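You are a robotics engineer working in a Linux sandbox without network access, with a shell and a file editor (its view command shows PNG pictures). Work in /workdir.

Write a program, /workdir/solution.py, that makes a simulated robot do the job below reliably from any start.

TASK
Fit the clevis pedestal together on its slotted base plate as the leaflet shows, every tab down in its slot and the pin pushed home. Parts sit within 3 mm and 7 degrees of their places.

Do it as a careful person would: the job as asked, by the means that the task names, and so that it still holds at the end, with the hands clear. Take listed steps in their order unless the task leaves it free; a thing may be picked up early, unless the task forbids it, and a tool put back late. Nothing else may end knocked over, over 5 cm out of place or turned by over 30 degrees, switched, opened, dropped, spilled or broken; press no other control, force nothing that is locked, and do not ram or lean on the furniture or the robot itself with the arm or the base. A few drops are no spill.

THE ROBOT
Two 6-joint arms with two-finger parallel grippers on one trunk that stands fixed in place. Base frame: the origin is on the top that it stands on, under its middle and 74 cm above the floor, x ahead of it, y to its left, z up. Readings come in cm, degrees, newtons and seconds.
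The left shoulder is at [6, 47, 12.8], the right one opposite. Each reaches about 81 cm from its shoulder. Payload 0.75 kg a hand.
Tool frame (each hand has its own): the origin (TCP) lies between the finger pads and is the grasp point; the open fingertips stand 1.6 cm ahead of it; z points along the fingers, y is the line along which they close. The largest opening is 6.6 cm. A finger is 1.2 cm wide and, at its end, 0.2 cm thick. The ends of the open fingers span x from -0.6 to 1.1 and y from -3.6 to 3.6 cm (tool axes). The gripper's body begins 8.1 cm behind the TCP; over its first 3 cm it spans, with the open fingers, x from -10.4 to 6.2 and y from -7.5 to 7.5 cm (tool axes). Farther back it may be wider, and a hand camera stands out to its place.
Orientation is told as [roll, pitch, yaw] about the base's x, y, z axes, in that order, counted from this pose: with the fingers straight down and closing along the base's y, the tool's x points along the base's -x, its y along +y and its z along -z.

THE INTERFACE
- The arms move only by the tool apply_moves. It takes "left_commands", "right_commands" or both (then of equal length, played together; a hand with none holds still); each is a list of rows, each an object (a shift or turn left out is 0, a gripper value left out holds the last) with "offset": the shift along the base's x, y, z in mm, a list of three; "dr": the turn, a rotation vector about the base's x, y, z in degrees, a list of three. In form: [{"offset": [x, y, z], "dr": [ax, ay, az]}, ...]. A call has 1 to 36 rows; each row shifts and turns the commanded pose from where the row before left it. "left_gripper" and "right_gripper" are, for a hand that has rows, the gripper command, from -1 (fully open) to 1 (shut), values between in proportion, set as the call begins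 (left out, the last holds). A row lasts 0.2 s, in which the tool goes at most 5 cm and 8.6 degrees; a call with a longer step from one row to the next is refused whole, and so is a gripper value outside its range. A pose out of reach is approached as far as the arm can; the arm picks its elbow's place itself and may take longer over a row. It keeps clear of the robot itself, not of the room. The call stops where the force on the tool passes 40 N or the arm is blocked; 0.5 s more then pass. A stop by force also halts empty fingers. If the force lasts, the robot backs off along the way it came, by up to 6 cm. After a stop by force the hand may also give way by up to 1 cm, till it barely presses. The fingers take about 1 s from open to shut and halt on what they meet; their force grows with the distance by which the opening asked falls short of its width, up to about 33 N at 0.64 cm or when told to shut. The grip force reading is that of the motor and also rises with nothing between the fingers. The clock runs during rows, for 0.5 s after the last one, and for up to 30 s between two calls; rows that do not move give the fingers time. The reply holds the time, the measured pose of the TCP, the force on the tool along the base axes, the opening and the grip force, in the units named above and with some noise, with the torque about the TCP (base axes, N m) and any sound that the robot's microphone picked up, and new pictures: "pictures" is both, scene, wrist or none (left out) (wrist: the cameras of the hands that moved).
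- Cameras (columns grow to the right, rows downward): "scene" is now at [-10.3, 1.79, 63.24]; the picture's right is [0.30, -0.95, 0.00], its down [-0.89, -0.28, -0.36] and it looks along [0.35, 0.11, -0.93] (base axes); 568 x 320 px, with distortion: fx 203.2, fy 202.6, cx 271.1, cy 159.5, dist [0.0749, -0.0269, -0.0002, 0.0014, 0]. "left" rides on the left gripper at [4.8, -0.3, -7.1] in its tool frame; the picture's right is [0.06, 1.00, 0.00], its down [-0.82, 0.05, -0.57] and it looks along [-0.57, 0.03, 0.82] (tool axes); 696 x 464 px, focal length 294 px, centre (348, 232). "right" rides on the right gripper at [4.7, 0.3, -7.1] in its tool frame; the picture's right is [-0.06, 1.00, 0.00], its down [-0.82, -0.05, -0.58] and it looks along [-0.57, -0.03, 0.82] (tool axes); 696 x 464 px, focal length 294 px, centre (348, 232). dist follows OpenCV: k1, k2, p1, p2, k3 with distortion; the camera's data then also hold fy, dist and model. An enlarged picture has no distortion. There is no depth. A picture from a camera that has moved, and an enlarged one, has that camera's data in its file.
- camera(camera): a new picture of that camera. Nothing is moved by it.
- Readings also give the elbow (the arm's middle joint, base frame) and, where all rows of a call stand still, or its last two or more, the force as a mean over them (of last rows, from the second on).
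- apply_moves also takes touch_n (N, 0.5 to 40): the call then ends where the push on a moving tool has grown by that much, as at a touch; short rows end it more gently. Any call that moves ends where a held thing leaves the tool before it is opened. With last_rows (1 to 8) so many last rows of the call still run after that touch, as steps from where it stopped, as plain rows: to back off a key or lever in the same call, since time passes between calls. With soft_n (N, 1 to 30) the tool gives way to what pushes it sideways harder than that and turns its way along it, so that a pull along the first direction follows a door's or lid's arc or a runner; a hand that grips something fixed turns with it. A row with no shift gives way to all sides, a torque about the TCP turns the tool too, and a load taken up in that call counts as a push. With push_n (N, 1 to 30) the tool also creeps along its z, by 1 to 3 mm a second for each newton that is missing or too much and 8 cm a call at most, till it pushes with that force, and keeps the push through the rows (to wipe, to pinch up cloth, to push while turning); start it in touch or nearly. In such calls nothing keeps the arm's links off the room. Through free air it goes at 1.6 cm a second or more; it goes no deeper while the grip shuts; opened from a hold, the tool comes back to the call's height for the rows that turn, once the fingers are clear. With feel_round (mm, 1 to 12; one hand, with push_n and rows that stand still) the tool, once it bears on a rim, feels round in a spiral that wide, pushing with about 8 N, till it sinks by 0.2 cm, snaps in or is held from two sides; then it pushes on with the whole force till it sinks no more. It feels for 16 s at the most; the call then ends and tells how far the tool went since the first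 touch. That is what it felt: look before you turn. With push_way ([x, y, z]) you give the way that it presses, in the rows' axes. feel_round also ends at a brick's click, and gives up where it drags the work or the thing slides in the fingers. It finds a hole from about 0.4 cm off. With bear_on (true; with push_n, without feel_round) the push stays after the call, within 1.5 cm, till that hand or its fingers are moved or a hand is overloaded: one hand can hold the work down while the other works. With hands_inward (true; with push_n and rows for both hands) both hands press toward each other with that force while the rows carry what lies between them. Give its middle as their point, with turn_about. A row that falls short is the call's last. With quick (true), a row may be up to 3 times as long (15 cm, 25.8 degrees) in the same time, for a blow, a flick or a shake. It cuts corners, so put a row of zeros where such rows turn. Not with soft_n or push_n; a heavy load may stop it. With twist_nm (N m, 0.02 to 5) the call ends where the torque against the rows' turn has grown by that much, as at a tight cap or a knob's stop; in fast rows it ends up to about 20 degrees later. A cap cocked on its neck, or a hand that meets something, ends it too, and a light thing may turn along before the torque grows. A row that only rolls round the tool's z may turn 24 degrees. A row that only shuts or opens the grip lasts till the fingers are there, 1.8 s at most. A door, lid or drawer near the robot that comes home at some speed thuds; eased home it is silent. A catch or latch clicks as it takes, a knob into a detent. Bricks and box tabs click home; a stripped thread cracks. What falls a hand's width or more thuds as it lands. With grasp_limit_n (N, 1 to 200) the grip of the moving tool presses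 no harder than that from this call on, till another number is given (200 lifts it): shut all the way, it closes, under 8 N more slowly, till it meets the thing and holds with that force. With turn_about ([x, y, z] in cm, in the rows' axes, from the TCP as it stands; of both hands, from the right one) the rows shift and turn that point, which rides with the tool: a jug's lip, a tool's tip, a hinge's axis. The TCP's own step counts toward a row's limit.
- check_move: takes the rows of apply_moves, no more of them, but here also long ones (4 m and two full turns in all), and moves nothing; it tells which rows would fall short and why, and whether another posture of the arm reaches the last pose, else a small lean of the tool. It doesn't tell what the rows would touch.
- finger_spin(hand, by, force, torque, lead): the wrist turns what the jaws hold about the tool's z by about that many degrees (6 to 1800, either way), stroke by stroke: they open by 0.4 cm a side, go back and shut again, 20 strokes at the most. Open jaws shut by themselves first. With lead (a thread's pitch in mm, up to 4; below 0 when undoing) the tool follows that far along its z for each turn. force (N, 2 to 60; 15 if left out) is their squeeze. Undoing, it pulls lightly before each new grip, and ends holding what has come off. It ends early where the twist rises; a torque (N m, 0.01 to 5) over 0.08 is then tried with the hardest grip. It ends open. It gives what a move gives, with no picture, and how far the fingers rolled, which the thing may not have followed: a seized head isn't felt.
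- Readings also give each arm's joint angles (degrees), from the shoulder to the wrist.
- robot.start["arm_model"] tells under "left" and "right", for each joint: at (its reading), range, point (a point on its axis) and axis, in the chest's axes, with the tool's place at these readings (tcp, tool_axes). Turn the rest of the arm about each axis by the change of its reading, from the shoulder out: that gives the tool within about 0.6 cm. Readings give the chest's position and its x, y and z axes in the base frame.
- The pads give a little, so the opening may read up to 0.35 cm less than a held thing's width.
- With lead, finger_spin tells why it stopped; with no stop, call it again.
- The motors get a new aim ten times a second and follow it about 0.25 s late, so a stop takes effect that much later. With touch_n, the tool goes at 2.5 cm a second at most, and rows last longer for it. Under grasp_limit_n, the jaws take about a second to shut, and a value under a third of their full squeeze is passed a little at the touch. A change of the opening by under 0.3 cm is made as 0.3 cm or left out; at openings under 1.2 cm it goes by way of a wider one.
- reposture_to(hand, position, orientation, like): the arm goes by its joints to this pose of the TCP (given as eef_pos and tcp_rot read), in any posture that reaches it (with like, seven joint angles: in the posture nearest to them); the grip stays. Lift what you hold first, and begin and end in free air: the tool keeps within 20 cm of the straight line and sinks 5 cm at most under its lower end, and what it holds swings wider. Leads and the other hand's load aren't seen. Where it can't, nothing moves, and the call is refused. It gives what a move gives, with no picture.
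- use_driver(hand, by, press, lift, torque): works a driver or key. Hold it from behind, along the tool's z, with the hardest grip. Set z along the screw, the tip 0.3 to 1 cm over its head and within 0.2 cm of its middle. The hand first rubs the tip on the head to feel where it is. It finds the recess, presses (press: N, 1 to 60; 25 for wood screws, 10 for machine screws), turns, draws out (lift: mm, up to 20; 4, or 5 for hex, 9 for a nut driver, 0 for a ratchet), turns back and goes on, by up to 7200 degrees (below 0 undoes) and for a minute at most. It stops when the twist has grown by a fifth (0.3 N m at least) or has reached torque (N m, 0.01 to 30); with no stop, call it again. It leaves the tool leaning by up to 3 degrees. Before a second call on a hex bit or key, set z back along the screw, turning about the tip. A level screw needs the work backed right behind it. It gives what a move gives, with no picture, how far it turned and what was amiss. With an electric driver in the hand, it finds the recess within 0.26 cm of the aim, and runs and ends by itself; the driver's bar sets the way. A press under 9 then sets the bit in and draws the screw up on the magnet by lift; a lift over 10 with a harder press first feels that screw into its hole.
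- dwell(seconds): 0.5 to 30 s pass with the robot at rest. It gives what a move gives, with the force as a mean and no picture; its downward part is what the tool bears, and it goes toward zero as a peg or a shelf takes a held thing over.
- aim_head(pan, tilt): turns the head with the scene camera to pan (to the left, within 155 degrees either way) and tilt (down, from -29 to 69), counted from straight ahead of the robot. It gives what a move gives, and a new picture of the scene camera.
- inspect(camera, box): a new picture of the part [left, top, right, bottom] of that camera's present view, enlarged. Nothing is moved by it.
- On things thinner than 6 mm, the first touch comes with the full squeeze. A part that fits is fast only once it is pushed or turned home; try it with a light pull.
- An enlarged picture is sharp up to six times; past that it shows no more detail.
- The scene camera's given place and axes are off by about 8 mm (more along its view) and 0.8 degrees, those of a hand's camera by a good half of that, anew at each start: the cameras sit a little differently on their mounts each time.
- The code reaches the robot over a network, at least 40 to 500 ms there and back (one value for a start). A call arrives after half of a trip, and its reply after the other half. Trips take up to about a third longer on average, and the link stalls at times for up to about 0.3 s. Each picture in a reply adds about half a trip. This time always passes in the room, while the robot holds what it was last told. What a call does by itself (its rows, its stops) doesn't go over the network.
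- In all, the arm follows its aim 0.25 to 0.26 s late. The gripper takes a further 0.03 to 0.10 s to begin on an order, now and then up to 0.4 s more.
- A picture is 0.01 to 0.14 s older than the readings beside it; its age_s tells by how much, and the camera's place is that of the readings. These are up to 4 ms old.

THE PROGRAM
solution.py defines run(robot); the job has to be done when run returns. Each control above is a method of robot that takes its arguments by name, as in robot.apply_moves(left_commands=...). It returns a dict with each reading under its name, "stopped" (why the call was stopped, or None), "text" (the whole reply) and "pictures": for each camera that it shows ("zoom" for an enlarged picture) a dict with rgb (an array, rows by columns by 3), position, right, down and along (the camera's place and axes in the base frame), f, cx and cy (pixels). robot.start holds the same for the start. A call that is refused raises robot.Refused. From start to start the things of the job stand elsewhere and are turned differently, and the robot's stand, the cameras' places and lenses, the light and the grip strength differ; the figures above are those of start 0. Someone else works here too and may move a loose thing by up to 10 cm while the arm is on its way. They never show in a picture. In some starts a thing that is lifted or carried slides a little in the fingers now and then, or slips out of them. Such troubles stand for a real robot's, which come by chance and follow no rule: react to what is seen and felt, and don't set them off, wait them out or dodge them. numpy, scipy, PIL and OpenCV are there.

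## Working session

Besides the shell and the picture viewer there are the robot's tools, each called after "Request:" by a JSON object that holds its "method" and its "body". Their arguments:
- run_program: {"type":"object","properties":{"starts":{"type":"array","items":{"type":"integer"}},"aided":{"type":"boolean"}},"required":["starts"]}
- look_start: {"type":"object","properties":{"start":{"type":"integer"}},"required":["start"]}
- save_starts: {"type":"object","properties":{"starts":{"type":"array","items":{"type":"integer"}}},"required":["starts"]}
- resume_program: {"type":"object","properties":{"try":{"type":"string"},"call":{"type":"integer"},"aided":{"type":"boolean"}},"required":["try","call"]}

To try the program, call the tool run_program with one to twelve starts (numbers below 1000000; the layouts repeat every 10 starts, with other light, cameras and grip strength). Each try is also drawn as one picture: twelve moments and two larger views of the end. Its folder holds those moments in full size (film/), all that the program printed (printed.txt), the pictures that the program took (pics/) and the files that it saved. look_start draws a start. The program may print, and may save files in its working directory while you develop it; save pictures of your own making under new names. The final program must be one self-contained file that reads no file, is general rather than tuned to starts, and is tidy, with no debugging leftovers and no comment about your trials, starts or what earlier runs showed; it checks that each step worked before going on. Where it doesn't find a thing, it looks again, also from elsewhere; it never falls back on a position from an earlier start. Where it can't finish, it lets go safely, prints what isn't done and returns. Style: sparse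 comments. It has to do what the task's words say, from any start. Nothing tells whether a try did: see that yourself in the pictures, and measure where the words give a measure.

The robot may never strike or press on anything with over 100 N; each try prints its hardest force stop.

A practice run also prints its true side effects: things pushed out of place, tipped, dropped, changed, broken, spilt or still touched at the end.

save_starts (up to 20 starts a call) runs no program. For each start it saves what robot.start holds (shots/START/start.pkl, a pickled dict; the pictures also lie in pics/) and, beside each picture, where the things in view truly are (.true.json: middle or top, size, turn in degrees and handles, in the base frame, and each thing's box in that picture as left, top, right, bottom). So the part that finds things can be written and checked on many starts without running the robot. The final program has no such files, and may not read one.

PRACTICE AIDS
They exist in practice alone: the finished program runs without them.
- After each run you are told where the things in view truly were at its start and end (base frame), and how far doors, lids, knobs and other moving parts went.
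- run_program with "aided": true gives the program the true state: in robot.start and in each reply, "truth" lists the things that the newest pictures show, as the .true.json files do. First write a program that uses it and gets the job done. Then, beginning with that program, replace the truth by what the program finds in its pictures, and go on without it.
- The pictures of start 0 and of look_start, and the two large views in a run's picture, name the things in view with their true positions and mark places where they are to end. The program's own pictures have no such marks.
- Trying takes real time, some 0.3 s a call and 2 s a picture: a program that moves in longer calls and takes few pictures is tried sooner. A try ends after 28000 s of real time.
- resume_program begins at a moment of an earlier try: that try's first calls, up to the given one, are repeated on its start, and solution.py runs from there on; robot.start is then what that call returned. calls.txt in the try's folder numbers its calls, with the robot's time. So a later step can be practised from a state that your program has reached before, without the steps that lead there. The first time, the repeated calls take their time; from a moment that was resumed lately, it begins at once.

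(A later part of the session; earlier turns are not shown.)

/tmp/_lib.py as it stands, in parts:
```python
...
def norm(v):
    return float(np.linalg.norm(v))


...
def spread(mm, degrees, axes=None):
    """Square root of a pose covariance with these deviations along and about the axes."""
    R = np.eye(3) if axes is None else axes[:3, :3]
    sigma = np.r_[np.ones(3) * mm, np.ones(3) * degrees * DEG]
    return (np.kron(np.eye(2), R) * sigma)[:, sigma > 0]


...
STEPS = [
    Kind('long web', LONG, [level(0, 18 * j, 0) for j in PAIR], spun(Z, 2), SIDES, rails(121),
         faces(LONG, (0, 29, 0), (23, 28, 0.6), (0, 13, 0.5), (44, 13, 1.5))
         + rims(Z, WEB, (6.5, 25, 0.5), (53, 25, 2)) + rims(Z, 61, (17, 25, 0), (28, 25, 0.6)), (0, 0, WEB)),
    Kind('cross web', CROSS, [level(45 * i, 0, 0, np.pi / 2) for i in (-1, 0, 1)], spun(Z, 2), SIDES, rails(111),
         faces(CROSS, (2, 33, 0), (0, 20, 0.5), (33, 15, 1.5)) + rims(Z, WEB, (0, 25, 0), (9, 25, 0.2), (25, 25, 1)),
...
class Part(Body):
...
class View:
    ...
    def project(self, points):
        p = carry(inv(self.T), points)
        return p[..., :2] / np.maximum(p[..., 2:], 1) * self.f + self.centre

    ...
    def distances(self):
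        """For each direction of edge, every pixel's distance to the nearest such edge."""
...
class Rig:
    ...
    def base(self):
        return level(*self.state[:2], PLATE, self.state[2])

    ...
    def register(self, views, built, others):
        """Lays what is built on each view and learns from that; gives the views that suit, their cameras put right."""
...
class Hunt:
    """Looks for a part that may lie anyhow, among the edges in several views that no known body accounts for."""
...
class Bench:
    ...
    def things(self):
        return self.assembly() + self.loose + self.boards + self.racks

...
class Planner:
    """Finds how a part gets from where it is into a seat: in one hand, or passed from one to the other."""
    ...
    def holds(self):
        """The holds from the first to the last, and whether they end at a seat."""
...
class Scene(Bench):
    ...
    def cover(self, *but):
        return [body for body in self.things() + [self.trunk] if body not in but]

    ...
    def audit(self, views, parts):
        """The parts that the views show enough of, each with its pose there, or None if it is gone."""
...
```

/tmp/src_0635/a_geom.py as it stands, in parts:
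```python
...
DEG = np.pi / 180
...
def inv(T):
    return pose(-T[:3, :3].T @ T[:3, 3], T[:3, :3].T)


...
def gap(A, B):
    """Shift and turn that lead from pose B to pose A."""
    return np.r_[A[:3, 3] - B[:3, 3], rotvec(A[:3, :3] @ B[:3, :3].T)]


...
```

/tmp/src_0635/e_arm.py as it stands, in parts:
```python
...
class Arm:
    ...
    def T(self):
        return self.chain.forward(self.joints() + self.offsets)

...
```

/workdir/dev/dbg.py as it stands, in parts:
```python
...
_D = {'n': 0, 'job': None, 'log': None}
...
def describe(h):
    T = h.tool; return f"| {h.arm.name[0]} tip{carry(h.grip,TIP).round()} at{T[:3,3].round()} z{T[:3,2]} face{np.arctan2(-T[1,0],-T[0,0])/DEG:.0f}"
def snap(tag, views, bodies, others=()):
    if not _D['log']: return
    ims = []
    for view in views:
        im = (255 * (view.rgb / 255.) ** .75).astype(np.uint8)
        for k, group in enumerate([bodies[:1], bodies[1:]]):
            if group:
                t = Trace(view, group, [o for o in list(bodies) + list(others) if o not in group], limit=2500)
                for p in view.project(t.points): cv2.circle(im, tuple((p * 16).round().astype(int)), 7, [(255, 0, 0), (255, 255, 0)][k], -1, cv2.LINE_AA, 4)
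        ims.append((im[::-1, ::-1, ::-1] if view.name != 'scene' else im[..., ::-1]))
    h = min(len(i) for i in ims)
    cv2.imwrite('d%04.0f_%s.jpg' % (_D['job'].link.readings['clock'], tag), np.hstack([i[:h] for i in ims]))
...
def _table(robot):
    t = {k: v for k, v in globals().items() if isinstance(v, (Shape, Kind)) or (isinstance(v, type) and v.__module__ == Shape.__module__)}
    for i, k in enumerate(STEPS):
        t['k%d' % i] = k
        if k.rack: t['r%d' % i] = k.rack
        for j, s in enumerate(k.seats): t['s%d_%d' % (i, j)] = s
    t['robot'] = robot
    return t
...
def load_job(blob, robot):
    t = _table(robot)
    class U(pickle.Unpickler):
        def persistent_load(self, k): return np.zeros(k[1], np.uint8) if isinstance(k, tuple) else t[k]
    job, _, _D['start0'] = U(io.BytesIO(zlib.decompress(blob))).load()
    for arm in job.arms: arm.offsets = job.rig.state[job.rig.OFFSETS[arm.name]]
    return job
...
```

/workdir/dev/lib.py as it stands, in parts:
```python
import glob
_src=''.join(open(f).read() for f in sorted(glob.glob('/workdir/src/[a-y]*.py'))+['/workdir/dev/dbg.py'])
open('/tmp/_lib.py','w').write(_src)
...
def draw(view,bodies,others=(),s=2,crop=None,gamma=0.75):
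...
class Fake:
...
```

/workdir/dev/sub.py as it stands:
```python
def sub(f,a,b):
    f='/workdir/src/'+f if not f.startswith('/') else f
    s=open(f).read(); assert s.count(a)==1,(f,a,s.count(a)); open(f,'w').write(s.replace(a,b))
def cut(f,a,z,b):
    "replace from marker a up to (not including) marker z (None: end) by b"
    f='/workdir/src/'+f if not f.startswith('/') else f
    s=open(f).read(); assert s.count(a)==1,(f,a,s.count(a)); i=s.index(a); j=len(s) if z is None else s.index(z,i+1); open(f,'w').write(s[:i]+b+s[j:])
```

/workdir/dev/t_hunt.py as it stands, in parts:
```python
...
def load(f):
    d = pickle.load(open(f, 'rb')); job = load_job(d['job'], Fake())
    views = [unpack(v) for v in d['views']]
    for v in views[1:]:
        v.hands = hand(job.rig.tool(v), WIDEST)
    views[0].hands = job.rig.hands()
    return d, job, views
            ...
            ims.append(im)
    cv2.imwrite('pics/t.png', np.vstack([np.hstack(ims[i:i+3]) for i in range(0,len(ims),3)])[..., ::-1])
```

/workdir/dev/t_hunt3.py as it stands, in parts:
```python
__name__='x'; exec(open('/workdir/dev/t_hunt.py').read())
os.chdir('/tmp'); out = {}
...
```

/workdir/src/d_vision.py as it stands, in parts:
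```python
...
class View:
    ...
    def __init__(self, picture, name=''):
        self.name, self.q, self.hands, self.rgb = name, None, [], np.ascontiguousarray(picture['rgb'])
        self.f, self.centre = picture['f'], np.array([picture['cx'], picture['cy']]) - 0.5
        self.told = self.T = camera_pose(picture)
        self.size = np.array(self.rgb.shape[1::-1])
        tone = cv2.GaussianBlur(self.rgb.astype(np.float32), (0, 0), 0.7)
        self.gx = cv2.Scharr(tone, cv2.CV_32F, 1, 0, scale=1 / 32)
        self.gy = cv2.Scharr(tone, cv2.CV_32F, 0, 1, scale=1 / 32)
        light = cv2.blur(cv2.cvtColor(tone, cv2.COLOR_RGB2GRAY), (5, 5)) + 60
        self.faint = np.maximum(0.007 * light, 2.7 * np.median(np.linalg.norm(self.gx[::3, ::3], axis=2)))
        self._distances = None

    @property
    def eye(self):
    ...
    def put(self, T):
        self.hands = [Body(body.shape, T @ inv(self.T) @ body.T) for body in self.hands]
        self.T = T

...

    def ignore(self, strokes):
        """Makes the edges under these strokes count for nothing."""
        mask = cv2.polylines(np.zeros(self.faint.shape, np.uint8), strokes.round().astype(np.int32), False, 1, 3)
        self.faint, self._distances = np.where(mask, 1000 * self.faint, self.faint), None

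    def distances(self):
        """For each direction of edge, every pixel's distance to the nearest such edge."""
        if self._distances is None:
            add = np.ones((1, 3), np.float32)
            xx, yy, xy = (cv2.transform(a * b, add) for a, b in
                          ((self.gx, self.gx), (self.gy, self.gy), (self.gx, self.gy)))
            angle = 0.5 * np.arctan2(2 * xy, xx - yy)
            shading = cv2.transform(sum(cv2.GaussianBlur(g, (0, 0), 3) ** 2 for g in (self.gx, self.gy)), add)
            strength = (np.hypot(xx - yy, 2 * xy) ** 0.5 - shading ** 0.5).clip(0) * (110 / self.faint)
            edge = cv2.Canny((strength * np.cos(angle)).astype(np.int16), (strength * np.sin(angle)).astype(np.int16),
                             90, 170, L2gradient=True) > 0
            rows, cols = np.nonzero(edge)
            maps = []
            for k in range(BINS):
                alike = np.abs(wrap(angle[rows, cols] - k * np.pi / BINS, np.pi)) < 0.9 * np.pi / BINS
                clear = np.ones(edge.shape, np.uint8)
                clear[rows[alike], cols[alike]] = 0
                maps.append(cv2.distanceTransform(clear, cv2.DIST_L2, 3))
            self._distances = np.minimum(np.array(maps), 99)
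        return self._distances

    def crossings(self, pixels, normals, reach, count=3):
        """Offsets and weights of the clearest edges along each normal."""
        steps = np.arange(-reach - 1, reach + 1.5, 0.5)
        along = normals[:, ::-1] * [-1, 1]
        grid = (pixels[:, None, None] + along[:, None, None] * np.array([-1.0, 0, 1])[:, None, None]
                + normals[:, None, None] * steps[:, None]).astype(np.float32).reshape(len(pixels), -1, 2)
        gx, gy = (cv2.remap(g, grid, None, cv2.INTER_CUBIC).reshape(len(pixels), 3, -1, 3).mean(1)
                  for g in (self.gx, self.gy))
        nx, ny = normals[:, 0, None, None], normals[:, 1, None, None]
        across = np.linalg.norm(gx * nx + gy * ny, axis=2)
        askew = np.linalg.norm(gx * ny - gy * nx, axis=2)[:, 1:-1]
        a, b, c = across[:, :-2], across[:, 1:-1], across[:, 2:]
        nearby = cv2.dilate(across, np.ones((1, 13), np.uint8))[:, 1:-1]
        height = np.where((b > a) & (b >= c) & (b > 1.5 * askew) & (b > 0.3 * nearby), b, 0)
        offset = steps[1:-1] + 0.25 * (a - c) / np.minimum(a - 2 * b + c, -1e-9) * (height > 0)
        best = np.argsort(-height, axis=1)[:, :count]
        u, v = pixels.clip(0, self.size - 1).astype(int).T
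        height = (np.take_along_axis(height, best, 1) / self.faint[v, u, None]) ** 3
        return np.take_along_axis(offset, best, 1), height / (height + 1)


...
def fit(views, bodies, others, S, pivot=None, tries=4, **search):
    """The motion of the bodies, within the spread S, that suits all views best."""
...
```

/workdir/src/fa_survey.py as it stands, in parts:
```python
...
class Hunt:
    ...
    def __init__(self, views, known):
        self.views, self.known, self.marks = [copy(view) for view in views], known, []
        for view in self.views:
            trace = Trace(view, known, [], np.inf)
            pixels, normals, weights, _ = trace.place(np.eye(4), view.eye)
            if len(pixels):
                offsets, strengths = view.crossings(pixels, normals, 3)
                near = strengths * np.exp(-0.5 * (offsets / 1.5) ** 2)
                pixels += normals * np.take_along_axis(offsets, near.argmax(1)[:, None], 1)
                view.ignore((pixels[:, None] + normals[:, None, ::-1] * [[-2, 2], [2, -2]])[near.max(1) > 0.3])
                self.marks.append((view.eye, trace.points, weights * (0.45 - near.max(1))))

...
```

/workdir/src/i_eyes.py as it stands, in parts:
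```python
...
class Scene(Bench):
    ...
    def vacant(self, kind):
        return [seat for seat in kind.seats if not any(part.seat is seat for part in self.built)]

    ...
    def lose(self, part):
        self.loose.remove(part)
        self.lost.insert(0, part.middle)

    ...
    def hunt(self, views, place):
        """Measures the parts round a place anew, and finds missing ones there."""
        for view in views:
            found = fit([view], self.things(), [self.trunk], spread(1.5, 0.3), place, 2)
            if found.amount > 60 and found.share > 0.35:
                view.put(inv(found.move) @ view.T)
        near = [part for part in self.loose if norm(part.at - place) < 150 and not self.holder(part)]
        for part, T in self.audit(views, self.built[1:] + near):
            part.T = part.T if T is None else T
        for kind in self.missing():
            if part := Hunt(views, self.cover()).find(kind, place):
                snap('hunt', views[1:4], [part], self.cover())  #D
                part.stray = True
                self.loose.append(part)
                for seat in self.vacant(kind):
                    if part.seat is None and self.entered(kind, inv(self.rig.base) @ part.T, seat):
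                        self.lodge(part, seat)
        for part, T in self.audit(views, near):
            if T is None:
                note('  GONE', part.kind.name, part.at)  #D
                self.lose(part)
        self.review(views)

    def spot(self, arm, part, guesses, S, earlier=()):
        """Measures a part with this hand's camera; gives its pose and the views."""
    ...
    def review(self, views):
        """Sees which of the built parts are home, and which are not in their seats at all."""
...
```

```bash
cd /workdir && sleep 420; cat /tmp/h1.txt /tmp/h2.txt | cut -c1-150
```

```text
_start32/pan0152.pkl 152   hunt long web 984 0.65 [0.57 0.63 0.66 0.73] [ 144.37 -163.84   20.8 ] [-0.13 -0.97 -0.19] 59
    err 0.4 t 76
_start33/pan0147.pkl 147   hunt long web 598 0.75 [0.78 0.82 0.67] [157.45 -44.35   8.58] [ 0. -1. -0.] 41
    err 0.5 t 49
_start36/pan0217.pkl 217   hunt long web 479 0.68 [0.43 0.68 0.79] [186.21 -48.82   8.38] [ 0.   -1.    0.01] 42
217   review long web [ 0.19  0.21  0.28 -7.45  0.06 -0.04]
    err 1.2 t 50
_start38/pan0518.pkl 518   hunt end gusset 100 0.69 [0.49 0.75 0.82] [171.91  41.55  25.47] [ 0.24 -0.    0.97] 4
    err 1.2 t 43
_start14/pan0403.pkl 403   hunt threaded boss 171 0.74 [0.68 0.78 0.74 0.73] [307.09 137.59  11.1 ] [-0.99  0.16  0.01] 25
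    err 1.4 t 26
_start14/pan0456.pkl 456   hunt threaded boss 202 0.67 [0.54 0.81 0.86 0.41] [138.95  76.53   9.99] [ 0.01 -0.    1.  ] 54
456   review threaded boss [-0.36  0.44 -0.21 -0.11 -0.39 -0.73]
    lodged
_start14/pan0497.pkl 497   hunt top plate 506 0.59 [0.28 0.72 0.67] [146.09 215.89  21.02] [ 0. -0.  1.] 48
    err 1.8 t 42
_start14/pan0544.pkl 544   hunt clevis lug 85 0.70 [0.6  0.77] [ 54.95 268.68  30.36] [ 0. -0.  1.] 8
    err 1.5 t 15
_start14/pan0589.pkl 589   hunt clevis lug 136 0.70 [0.65 0.73] [ 96.88 269.68  17.14] [-0.39 -0.92 -0.03] 11
    err 1.5 t 17
_start14/pan0641.pkl 641   hunt clevis pin 228 0.63 [0.47 0.74 0.6 ] [173.24 -26.42  65.88] [-0.09  0.04  1.  ] 34
    err 0.7 t 15
_start17/pan0256.pkl 256   hunt cross web -5 0.31 [0.07 1.  ] [  30.35 -279.42   73.01] [0.55 0.04 0.84] 1
256   review long web [-1.34 -0.32  0.27  0.4  -0.08 -0.04]
256   review long web [-1.32 -1.51  3.36 -2.21 -0.31  0.18]
_start17/pan0377.pkl 377   hunt end gusset 109 0.77 [0.72 0.82] [ 50.68 138.15   7.72] [-0.12  0.99  0.06] 27
377   review long web [-1.07 -0.48 -0.05  0.32 -0.1  -0.07]
    err 2.7 t 23
_start17/pan0457.pkl 457   hunt end gusset 60 0.55 [0.15 0.8  0.58 0.57] [167.62  26.04  21.76] [1.   0.   0.01] 6
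    err 0.8 t 60
_start17/pan0508.pkl 508   hunt threaded boss 147 0.76 [0.72 0.81 0.74] [300.6  128.58   9.63] [-0.   -0.01  1.  ] 43
    err 1.4 t 18
_start17/pan0557.pkl 557   hunt threaded boss 154 0.78 [0.71 0.83 0.77] [239.51 141.34   9.38] [0.01 0.   1.  ] 41
557   review long web [-0.27 -0.96 -1.14  0.01 -0.35  0.46]
557   review long web [-0.09 -1.09 -1.12 -0.13 -0.34  0.51]
    err 1.8 t 18
_start17/pan0606.pkl 606   hunt threaded boss 152 0.77 [0.66 0.81 0.81] [228.74 268.05   9.31] [-0.    0.02  1.  ] 43
    err 1.9 t 17
_start17/pan0702.pkl 702   hunt clevis lug 86 0.71 [0.64 0.77] [ 99.23 164.59  29.41] [-0.01 -0.01  1.  ] 9
702   GONE end gusset [171.94  41.02  25.66]
702   UNSEATED and gone long web
702   UNSEATED and gone long web
the long web did not stay in its seat
    err 1.7 t 16
_start17/pan0775.pkl 775   hunt clevis pin 234 0.68 [0.75 0.7  0.8  0.43] [132.72  99.69  13.47] [-0.16  0.16  0.97] 46
775   UNSEATED and gone long web
775   UNSEATED and gone long web
the long web did not stay in its seat
    err 1.0 t 31
_start13/pan0125.pkl 125   hunt long web 416 0.64 [0.58 0.63 0.69] [127.    -9.93  36.13] [ 0. -0.  1.] 13
    err 0.6 t 47
_start13/pan0168.pkl 168   hunt long web 362 0.60 [0.55 0.68 0.52] [ 137.2  -172.44   49.95] [ 0. -0.  1.] 24
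    err 1.1 t 51
_start13/pan0207.pkl 207   hunt cross web 497 0.57 [0.62 0.68 0.45] [ 153.99 -242.06   22.53] [-0. -1.  0.] 39
    err 1.6 t 40
_start13/pan0246.pkl 246   hunt cross web 269 0.69 [0.62 0.75 0.67] [ 140.91 -309.44   32.  ] [-0.01 -0.    1.  ] 18
    err 2.3 t 44
_start13/pan0329.pkl 329   hunt end gusset 138 0.67 [0.72 0.6  0.62 0.76] [152.51  68.87  21.76] [0. 0. 1.] 14
329   review end gusset [-0.04  0.08  0.11  0.05  0.    0.18]
    lodged
_start13/pan0386.pkl 386   hunt end gusset 117 0.56 [0.47 0.69 0.43 0.7 ] [146.38  81.3   27.25] [-0.    0.01  1.  ] 3
    err 1.3 t 55
_start13/pan0435.pkl 435   hunt threaded boss 206 0.76 [0.74 0.75 0.75 0.79] [187.1  123.14   9.34] [ 0. -0.  1.] 58
435   GONE end gusset [146.38  85.64  11.6 ]
    err 1.5 t 28
_start13/pan0485.pkl 485   hunt threaded boss 157 0.77 [0.78 0.77 0.76] [ 76.19 131.4    9.95] [-0.01 -0.   -1.  ] 31
    err 1.2 t 14
_start13/pan0523.pkl 523   hunt threaded boss 126 0.69 [0.67 0.73 0.68] [283.85 264.87   8.89] [-0.01  0.    1.  ] 42
    err 2.9 t 17
_start13/pan0571.pkl 571   hunt top plate 522 0.65 [0.58 0.58 0.76] [134.27  18.62  36.45] [ 0.39 -0.14  0.91] 36
571   GONE long web [127.3   -8.79  11.65]
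    err 0.2 t 35
_start13/pan0616.pkl 616   hunt clevis lug 104 0.67 [0.75 0.62] [ 72.74 234.28  44.58] [-0. -0.  1.] 16
    err 1.7 t 18
_start13/pan0676.pkl 676   hunt clevis lug 218 0.69 [0.69 0.63 0.72] [107.2  -27.44  19.62] [-0.15  0.92 -0.36] 26
    err 0.5 t 32
_start13/pan0731.pkl 731   hunt clevis pin 100 0.58 [0.7  0.6  0.59 0.42] [131.6  68.1  18.8] [ 0.   -0.14  0.99] 20
731   GONE clevis lug [ 72.64 233.98  26.05]
    err 1.2 t 30
```

```bash
cd /workdir && cat > /tmp/t.py <<'EOF'
__name__='x'; exec(open('/workdir/dev/t_hunt.py').read())
d, job, views = load('runs/028_start17/pan0256.pkl'); name, T = d['lost'][0]; place=T[:3,3]*[1,1,0]
for t in d['truth']:
    if 'cross' in t['name']: print(t)
for view in views:
    found = fit([view], job.things(), [job.trunk], spread(1.5, 0.3), place, 2); print(found.share, found.amount, found.z)
    if found.amount > 60 and found.share > 0.35: view.put(inv(found.move) @ view.T)
near = [p for p in job.loose if norm(p.at - place) < 150]
for p, T2 in job.audit(views, near):
    print(p.at, T2 is not None and gap(T2, p.T)/[1,1,1,DEG,DEG,DEG]); p.T = p.T if T2 is None else T2
h = Hunt(views, job.cover()); ims=[]
for v in h.views:
    im = draw(v, near, s=1); im[v.distances().min(0) == 0] = (0, 0, 255)
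    if v.name == 'scene':
        p = v.project(T[:3,3]*[1,1,0]).astype(int); im = cv2.getRectSubPix(im, (464, 464), tuple(map(float,p)))
    ims.append(im)
cv2.imwrite('pics/t.png', cv2.resize(np.hstack(ims)[..., ::-1],None,fx=1.5,fy=1.5))
EOF
python /tmp/t.py
```

```text
{'name': 'cross web', 'centre': [13.9, -29.1, 3.5], 'size': [11.0, 0.5, 5.6], 'yaw': 180.0, 'tilt': 57, 'foot_top_z': [1.7, 5.2]}
{'name': 'cross web', 'centre': [14.0, -31.7, 3.4], 'size': [11.0, 0.5, 5.6], 'yaw': 180.0, 'tilt': 5, 'foot_top_z': [0.6, 6.2]}
{'name': 'cross web', 'centre': [14.0, -36.0, 3.4], 'size': [11.0, 0.5, 5.6], 'yaw': -180.0, 'tilt': 0, 'foot_top_z': [0.6, 6.2]}
0.5516932538035692 220.2227181089084 [ 0.08  1.   -0.53  0.28 -0.62  0.09]
0.5748747624331954 331.14406860775694 [ 0.07  0.71  0.48 -1.28 -1.42 -0.08]
[ 136.09 -357.     11.36] [-0.36  0.02  0.02  0.07 -0.17  0.22]
[ 135.85 -312.03   11.32] [-0.4   0.35  0.12  4.78 -0.04  0.2 ]
```

View /workdir/pics/t.png

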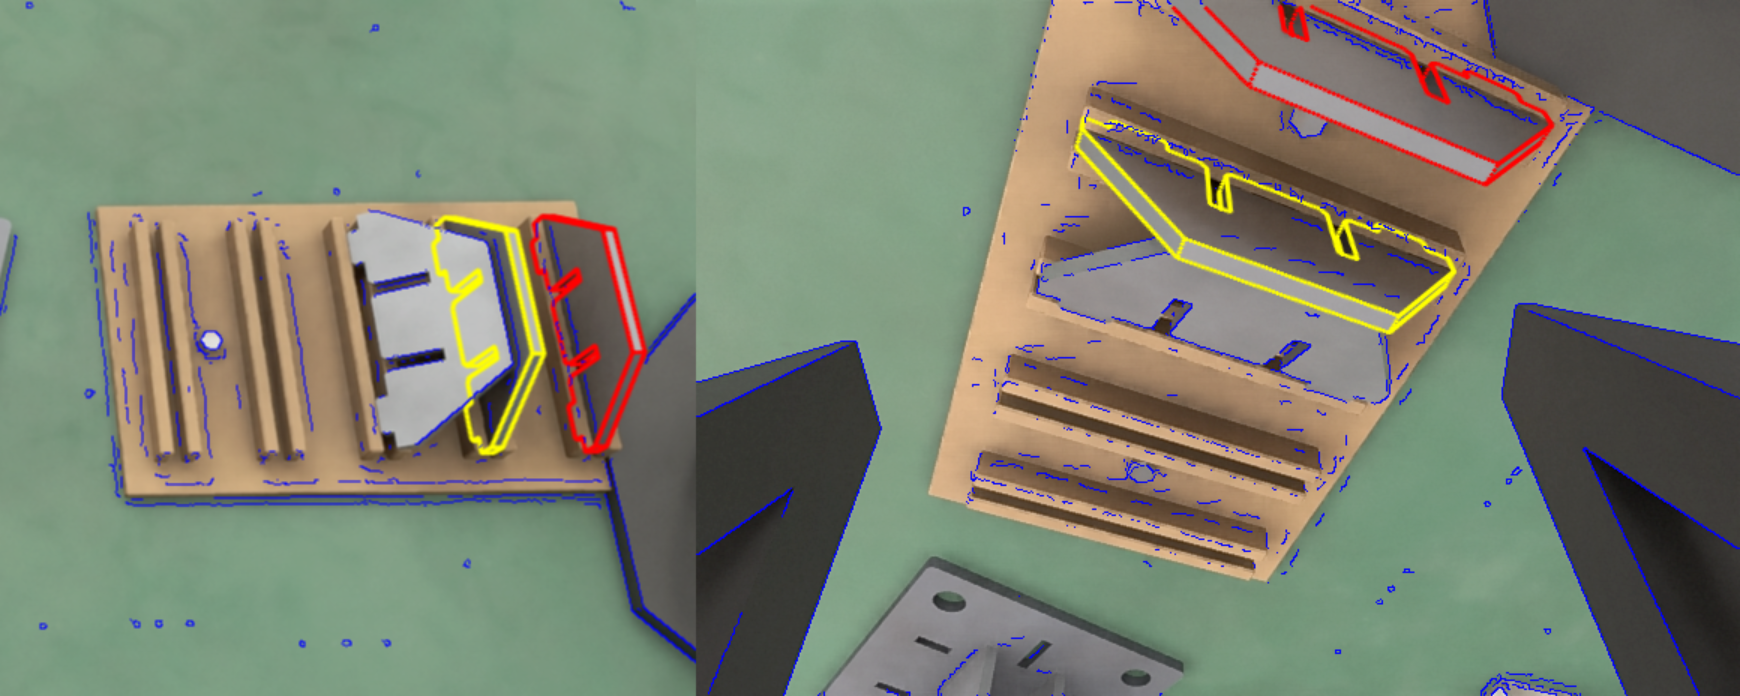

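```bash
cd /workdir && python - <<'EOF'
exec(open('/workdir/dev/sub.py').read())
f='d_vision.py'
cut(f,'    def ignore(self, strokes):','    def distances(self):','''    def discount(self, strokes):
        """Makes the edges under these strokes count for less."""
        before, self._distances = self.distances(), None
        self.worth = cv2.polylines(self.worth.copy(), strokes.round().astype(np.int32), False, 0.4, 3)
        self._distances = np.minimum(self.distances(), before + 3)

''')
sub(f,'''        self._distances = None

    @property''','''        self.worth, self._distances = np.ones_like(self.faint), None

    @property''')
sub(f,'rows, cols = np.nonzero(edge)','rows, cols = np.nonzero(edge & (self.worth == 1))')
sub(f,'height / (height + 1)','self.worth[v, u, None] * height / (height + 1)')
sub('fa_survey.py','view.ignore(','view.discount(')
f='i_eyes.py'
sub(f,'''        for part, T in self.audit(views, self.built[1:] + near):''','''        by_base = norm(self.rig.base[:3, 3] - place) < 160
        for part, T in self.audit(views, self.built[1:] * by_base + near):''')
sub(f,'''                self.lose(part)
        self.review(views)
''','''                self.lose(part)
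        if by_base:
            self.review(self.rig.register(views, self.built, self.loose + [self.trunk]))
''')
sub('/workdir/dev/dbg.py',"    if not _D['log']: return\n    ims = []","    if not _D['log'] or not views: return\n    ims = []")
EOF
(OMP_NUM_THREADS=1 python dev/t_hunt3.py cases3.pkl runs/028_start17/pan0{256,377,457}.pkl runs/028_start38/pan*.pkl > /tmp/h1.txt 2>&1 &)
cat > dev/t_plan2.py <<'EOF'
exec(open('/workdir/dev/lib.py').read())
cases = {}
for f in sorted(glob.glob('/workdir/dev/cases*.pkl')): cases.update(pickle.load(open(f, 'rb')))
for name, blob in cases.items():
    if sys.argv[1:] and not any(a in name for a in sys.argv[1:]): continue
    job = load_job(blob, Fake()); part = job.loose[-1]; t0 = time.time()
    for kind in STEPS:
        if kind is part.kind: break
        if norm(part.at - job.rig.base[:3, 3]) > 100:
            for seat in job.vacant(kind):
                p = Part(kind, seat); p.seat = seat; job.built.append(p)
    try:
        pl = Planner(job, part); holds, seated = pl.holds()
        print(name, part.kind.name, part.T[2, :3], 'cost %.1f' % pl.cost, seated, 'away', holds[0].away, 't %.1f' % (time.time() - t0))
        for h in holds: print('     ', describe(h), 'w', h.width, h.slack)
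    except Trouble as t: print(name, part.kind.name, t, 't %.1f' % (time.time() - t0))
    sys.stdout.flush()
EOF
OMP_NUM_THREADS=1 timeout 570 python dev/t_plan2.py; cat /tmp/h1.txt
```

```text
Traceback (most recent call last):
  File "/workdir/dev/t_plan2.py", line 6, in <module>
    job = load_job(blob, Fake()); part = job.loose[-1]; t0 = time.time()
  File "/tmp/_lib.py", line 2372, in load_job
    job, _, _D['start0'] = U(io.BytesIO(zlib.decompress(blob))).load()
                           ~~~~~~~~~~~~~~~~~~~~~~~~~~~~~~~~~~~~~~~~~^^
  File "/tmp/_lib.py", line 2371, in persistent_load
    def persistent_load(self, k): return np.zeros(k[1], np.uint8) if isinstance(k, tuple) else t[k]
                                                                                               ~^^^
KeyError: 'sh'
```

```bash
cd /workdir && python - <<'EOF'
exec(open('/workdir/dev/sub.py').read())
sub('/workdir/dev/dbg.py',"if isinstance(v, (Shape, Kind)) or","if (isinstance(v, (Shape, Kind)) and k.isupper()) or")
sub('/workdir/dev/dbg.py',"else t[k]","else t.get(k)")
sub('/workdir/dev/dbg.py',"    for arm in job.arms: arm.offsets","    for p in job.loose + job.built: p.shape = p.kind.shape\n    for arm in job.arms: arm.offsets")
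EOF
OMP_NUM_THREADS=1 timeout 570 python dev/t_plan2.py; cat /tmp/h1.txt
```

```text
32/pan0152.pkl long web [-0.13 -0.97 -0.19] cost 6.1 True away [ 0.  0. 40.] t 11.6
      | r tip[15. -8. 25.] at[ 130. -171.   31.] z[ 0.22 -0.08 -0.97] face37 w 61.0 8.0
      | r tip[15. -8. 25.] at[257.  -8.  64.] z[-0.    0.71 -0.71] face0 w 61.0 8.0
      | l tip[23.  0. 28.] at[291.  18.  65.] z[ 0.   -0.71 -0.71] face-169 w 5.0 8.0
      | l tip[23.  0. 28.] at[128. -26.  50.] z[ 0.  0. -1.] face-93 w 5.0 3.5
33/pan0147.pkl long web [ 0. -1. -0.] cost 7.1 True away [ 0.  0. 40.] t 11.5
      | r tip[17. -2. 25.] at[166. -25.  22.] z[-0.  0. -1.] face67 w 61.0 8.0
      | r tip[17. -2. 25.] at[ 237. -118.   62.] z[ 0.    0.71 -0.71] face-169 w 61.0 8.0
      | l tip[ 0.  0. 29.] at[258. -90.  70.] z[ 0.   -0.71 -0.71] face0 w 5.0 8.0
      | l tip[ 0.  0. 29.] at[126.   2.  50.] z[ 0.03  0.26 -0.97] face-98 w 5.0 3.5
36/pan0217.pkl long web [ 0.   -1.    0.01] cost 9.0 True away [ 0.  0. 40.] t 7.3
      | r tip[53. -2. 25.] at[ 191. -100.   22.] z[-0.01  0.   -1.  ] face96 w 50.0 8.0
      | r tip[53. -2. 25.] at[251.   6.  65.] z[-0.    0.71 -0.71] face0 w 50.0 8.0
      | l tip[ 0.  0. 29.] at[304.  29.  69.] z[ 0.   -0.71 -0.71] face0 w 5.0 8.0
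      | l tip[ 0.  0. 29.] at[186. -21.  51.] z[ 0.  0. -1.] face-84 w 5.0 3.5
38/pan0518.pkl end gusset [ 0.24 -0.    0.97] cost 1.4 True away [ 0.  0. 40.] t 0.8
      | l tip[ 5.  0. 12.] at[172.  49.  40.] z[ 0.   -0.02 -1.  ] face-91 w 5.0 8.0
      | l tip[ 5.  0. 12.] at[172.  47.  34.] z[-0.   -0.26 -0.97] face-90 w 5.0 3.5
14/pan0403.pkl threaded boss [-0.99  0.16  0.01] cost 5.7 True away [ 0.  0. 40.] t 19.6
      | l tip[-3.  0.  6.] at[316. 149.  17.] z[-0.4  -0.57 -0.71] face43 w 22.0 8.0
      | l tip[-3.  0.  6.] at[140.  83.  25.] z[-0.08 -0.7  -0.71] face-96 w 22.0 3.5
14/pan0497.pkl top plate [ 0. -0.  1.] cost 1.2 True away [ 0.  0. 40.] t 1.5
      | l tip[11.  0.  6.] at[146. 203.  31.] z[-0. -0. -1.] face-90 w 56.0 8.0
      | l tip[11.  0.  6.] at[177. -20.  69.] z[-0.  0. -1.] face-96 w 56.0 3.5
14/pan0544.pkl clevis lug [ 0. -0.  1.] cost 1.5 True away [10.5  10.5  37.14] t 0.1
      | l tip[ 0.  0. 27.] at[ 52. 269.  55.] z[-0.  0. -1.] face-180 w 6.0 8.0
      | l tip[ 0.  0. 27.] at[182.   7. 105.] z[ 0.  0. -1.] face-6 w 6.0 3.5
14/pan0589.pkl clevis lug [-0.39 -0.92 -0.03] cost 7.9 True away [ 0.  0. 40.] t 13.6
      | l tip[ 1. -0. 20.] at[ 99. 272.  33.] z[ 0.12 -0.04 -0.99] face-4 w 51.5 8.0
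      | l tip[ 1. -0. 20.] at[252. 160. 162.] z[ 0.   -0.75 -0.66] face-171 w 51.5 8.0
      | r tip[12.  0. 18.] at[242. 132. 157.] z[-0.    0.75 -0.66] face-160 w 6.0 8.0
      | r tip[12.  0. 18.] at[196. -21.  95.] z[-0.26  0.03 -0.97] face-6 w 6.0 3.5
14/pan0641.pkl clevis pin [-0.09  0.04  1.  ] cost 0.9 True away [ 0.  0. 40.] t 0.1
      | r tip[-7.  0.  5.] at[170. -47.  79.] z[-0.06 -0.08 -1.  ] face79 w 24 8.0
      | r tip[-7.  0.  5.] at[175. -35.  99.] z[ 0. -0. -1.] face84 w 24 3.5
17/pan0377.pkl end gusset [-0.12  0.99  0.06] cost 6.6 True away [ 0.  0. 40.] t 17.9
      | l tip[-9. -1. 19.] at[ 50. 143.  24.] z[-0.1  -0.11 -0.99] face-111 w 49.5 8.0
      | l tip[-9. -1. 19.] at[ 251. -109.  163.] z[-0.   -0.74 -0.67] face-15 w 49.5 8.0
      | r tip[ 5.  0. 12.] at[ 262. -133.  160.] z[ 0.    0.74 -0.67] face171 w 5.0 8.0
      | r tip[ 5.  0. 12.] at[139. -78.  34.] z[ 0.1   0.37 -0.92] face75 w 5.0 3.5
17/pan0457.pkl end gusset no grip suits the end gusset t 11.5
17/pan0508.pkl threaded boss [-0.   -0.01  1.  ] cost 0.8 True away [ 0.  0. 40.] t 0.6
      | l tip[0. 0. 4.] at[302. 126.  26.] z[-0.01  0.01 -1.  ] face-55 w 22.0 8.0
      | l tip[0. 0. 4.] at[134.  81.  26.] z[ 0.  0. -1.] face-75 w 22.0 3.5
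17/pan0557.pkl threaded boss [0.01 0.   1.  ] cost 0.8 True away [ 0.  0. 40.] t 0.6
      | l tip[0. 0. 4.] at[241. 139.  26.] z[-0.01  0.01 -1.  ] face-56 w 22.0 8.0
      | l tip[0. 0. 4.] at[134.  81.  26.] z[ 0.  0. -1.] face-75 w 22.0 3.5
17/pan0606.pkl threaded boss [-0.    0.02  1.  ] cost 0.8 True away [ 0.  0. 40.] t 0.5
      | l tip[0. 0. 4.] at[231. 266.  26.] z[-0.01  0.01 -1.  ] face-54 w 22.0 8.0
      | l tip[0. 0. 4.] at[134.  81.  26.] z[ 0.  0. -1.] face-75 w 22.0 3.5
17/pan0702.pkl clevis lug [-0.01 -0.01  1.  ] cost 1.1 True away [ 0.  0. 40.] t 0.1
      | l tip[ 0.  0. 27.] at[ 98. 162.  54.] z[-0.    0.01 -1.  ] face-114 w 6.0 8.0
      | l tip[ 0.  0. 27.] at[165.   7. 105.] z[ 0.  0. -1.] face-15 w 6.0 3.5
17/pan0775.pkl clevis pin [-0.16  0.16  0.97] cost 1.3 True away [ 0.  0. 40.] t 0.4
      | r tip[-6.  0.  5.] at[129.  78.  28.] z[ 0.11  0.09 -0.99] face84 w 24 8.0
      | r tip[-6.  0.  5.] at[151. -36.  99.] z[ 0.07  0.25 -0.97] face75 w 24 3.5
13/pan0125.pkl long web [ 0. -0.  1.] cost 1.0 True away [ 0.  0. 40.] t 0.2
      | l tip[ 0.  0. 29.] at[127. -11.  57.] z[-0. -0. -1.] face-101 w 5.0 8.0
      | l tip[ 0.  0. 29.] at[126.   5.  51.] z[ 0.  0. -1.] face-97 w 5.0 3.5
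13/pan0168.pkl long web [ 0. -0.  1.] cost 1.1 True away [ 0.  0. 40.] t 0.1
      | r tip[ 0.  0. 29.] at[ 141. -171.   70.] z[-0. -0. -1.] face18 w 5.0 8.0
      | r tip[ 0.  0. 29.] at[127.  11.  51.] z[ 0.  0. -1.] face83 w 5.0 3.5
13/pan0207.pkl cross web [-0. -1.  0.] cost 8.5 True away [ 0.  0. 40.] t 23.8
      | r tip[ 0.  2. 25.] at[ 156. -238.   36.] z[-0.  0. -1.] face1 w 50.0 8.0
      | r tip[ 0.  2. 25.] at[ 257. -111.   68.] z[ 0.    0.71 -0.71] face5 w 50.0 8.0
      | l tip[33.  0. 15.] at[291. -95.  65.] z[-0.   -0.71 -0.71] face0 w 5.0 8.0
      | l tip[33.  0. 15.] at[188.  46.  37.] z[-0.13  0.02 -0.99] face-7 w 5.0 3.5
13/pan0246.pkl cross web [-0.01 -0.    1.  ] cost 1.4 True away [-10.5   10.5   37.14] t 0.4
      | r tip[ 2.  0. 33.] at[ 141. -309.   61.] z[-0.01 -0.   -1.  ] face0 w 5.0 8.0
      | r tip[ 2.  0. 33.] at[139. -39.  55.] z[ 0.  0. -1.] face-7 w 5.0 3.5
13/pan0386.pkl end gusset [-0.    0.01  1.  ] cost 0.9 True away [ 0.  0. 40.] t 0.1
      | l tip[-5.  0. 18.] at[146.  78.  46.] z[-0.01 -0.   -1.  ] face-91 w 5.0 8.0
      | l tip[-5.  0. 18.] at[152.  66.  40.] z[ 0.  0. -1.] face-97 w 5.0 3.5
13/pan0435.pkl threaded boss [ 0. -0.  1.] cost 0.8 True away [ 0.  0. 40.] t 0.6
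      | l tip[0. 0. 4.] at[188. 121.  26.] z[ 0. -0. -1.] face-73 w 22.0 8.0
      | l tip[0. 0. 4.] at[108.  87.  26.] z[ 0.  0. -1.] face-67 w 22.0 3.5
13/pan0485.pkl threaded boss [-0.01 -0.   -1.  ] cost 40.0 False away [ 0.  0. 40.] t 167.3
      | l tip[-0.  0.  9.] at[ 77. 129.  21.] z[-0.01 -0.01 -1.  ] face-86 w 22.0 8.0
      | l tip[-0.  0.  9.] at[256. 148.  21.] z[-0.  0. -1.] face-60 w 22.0 8.0
13/pan0523.pkl threaded boss [-0.01  0.    1.  ] cost 0.8 True away [ 0.  0. 40.] t 0.6
      | l tip[0. 0. 4.] at[286. 263.  25.] z[ 0.01  0.   -1.  ] face-42 w 22.0 8.0
      | l tip[0. 0. 4.] at[108.  87.  26.] z[ 0.  0. -1.] face-67 w 22.0 3.5
13/pan0571.pkl top plate [ 0.39 -0.14  0.91] cost 1.3 True away [ 0.  0. 40.] t 0.3
      | l tip[ 9.  0. -6.] at[134.  24.  50.] z[ 0.16  0.11 -0.98] face-101 w 56.0 8.0
      | l tip[ 9.  0. -6.] at[146.  17.  69.] z[-0.03 -0.26 -0.97] face-97 w 56.0 3.5
13/pan0616.pkl clevis lug [-0. -0.  1.] cost 1.2 True away [ 0.  0. 40.] t 0.1
      | l tip[ 0.  0. 27.] at[ 70. 233.  69.] z[-0. -0. -1.] face-150 w 6.0 8.0
      | l tip[ 0.  0. 27.] at[149.  18. 105.] z[ 0.  0. -1.] face-7 w 6.0 3.5
13/pan0676.pkl clevis lug [-0.15  0.92 -0.36] cost 5.7 True away [ 0.  0. 40.] t 9.0
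      | r tip[ 0. -8. 10.] at[117. -21.  31.] z[-0.01  0.18 -0.98] face40 w 43.0 8.0
      | r tip[ 0. -8. 10.] at[ 255. -121.   51.] z[ 0.    0.79 -0.61] face-90 w 43.0 8.0
      | l tip[ 0.  0. 27.] at[258. -85.  70.] z[ 0.   -0.79 -0.61] face-0 w 6.0 8.0
      | l tip[ 0.  0. 27.] at[149.  18. 105.] z[ 0.  0. -1.] face-7 w 6.0 3.5
13/pan0731.pkl clevis pin [ 0.   -0.14  0.99] cost 1.0 True away [ 0.  0. 40.] t 0.1
      | r tip[-7.  0.  5.] at[130.  47.  30.] z[-0.12  0.02 -0.99] face83 w 24 8.0
      | r tip[-7.  0.  5.] at[141. -23.  99.] z[ 0. -0. -1.] face83 w 24 3.5
_start17/pan0256.pkl 256   hunt cross web 246 0.64 [0.57 0.73] [ 135.13 -286.16   33.54] [-0.    0.84  0.54] 13
    err 1.9 t 19
_start17/pan0377.pkl 377   hunt end gusset 115 0.80 [0.74 0.85] [ 50.58 137.97   7.48] [-0.12  0.99  0.06] 25
    err 2.8 t 21
_start17/pan0457.pkl 457   hunt end gusset 76 0.62 [0.31 0.77 0.66 0.68] [167.62  25.85  21.83] [1.   0.   0.01] 5
457    register scene 0.73 241 [-0.01  0.05 -0.29 -0.1  -0.17  0.04]
457    register left 0.84 366 [-0.4   0.31 -2.2  -1.3   1.22  0.3 ]
457    register left 0.84 439 [ 1.16 -0.27  0.63  0.04  0.74 -0.38]
457    register right 0.82 459 [-1.07  1.11  0.55 -0.25 -0.37  0.67]
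    err 1.4 t 55
_start38/pan0518.pkl 518   hunt end gusset 111 0.74 [0.57 0.79 0.85] [171.86  41.49  25.52] [0.24 0.   0.97] 3
518    register scene 0.84 259 [ 0.04  0.07 -0.23 -0.12 -0.41 -0.24]
518    register left 0.87 342 [ 0.85 -0.01  0.12  0.15 -0.07  0.77]
518    register right 0.77 423 [ 0.28  1.   -0.13  0.44 -0.11 -0.39]
    err 1.5 t 35
```

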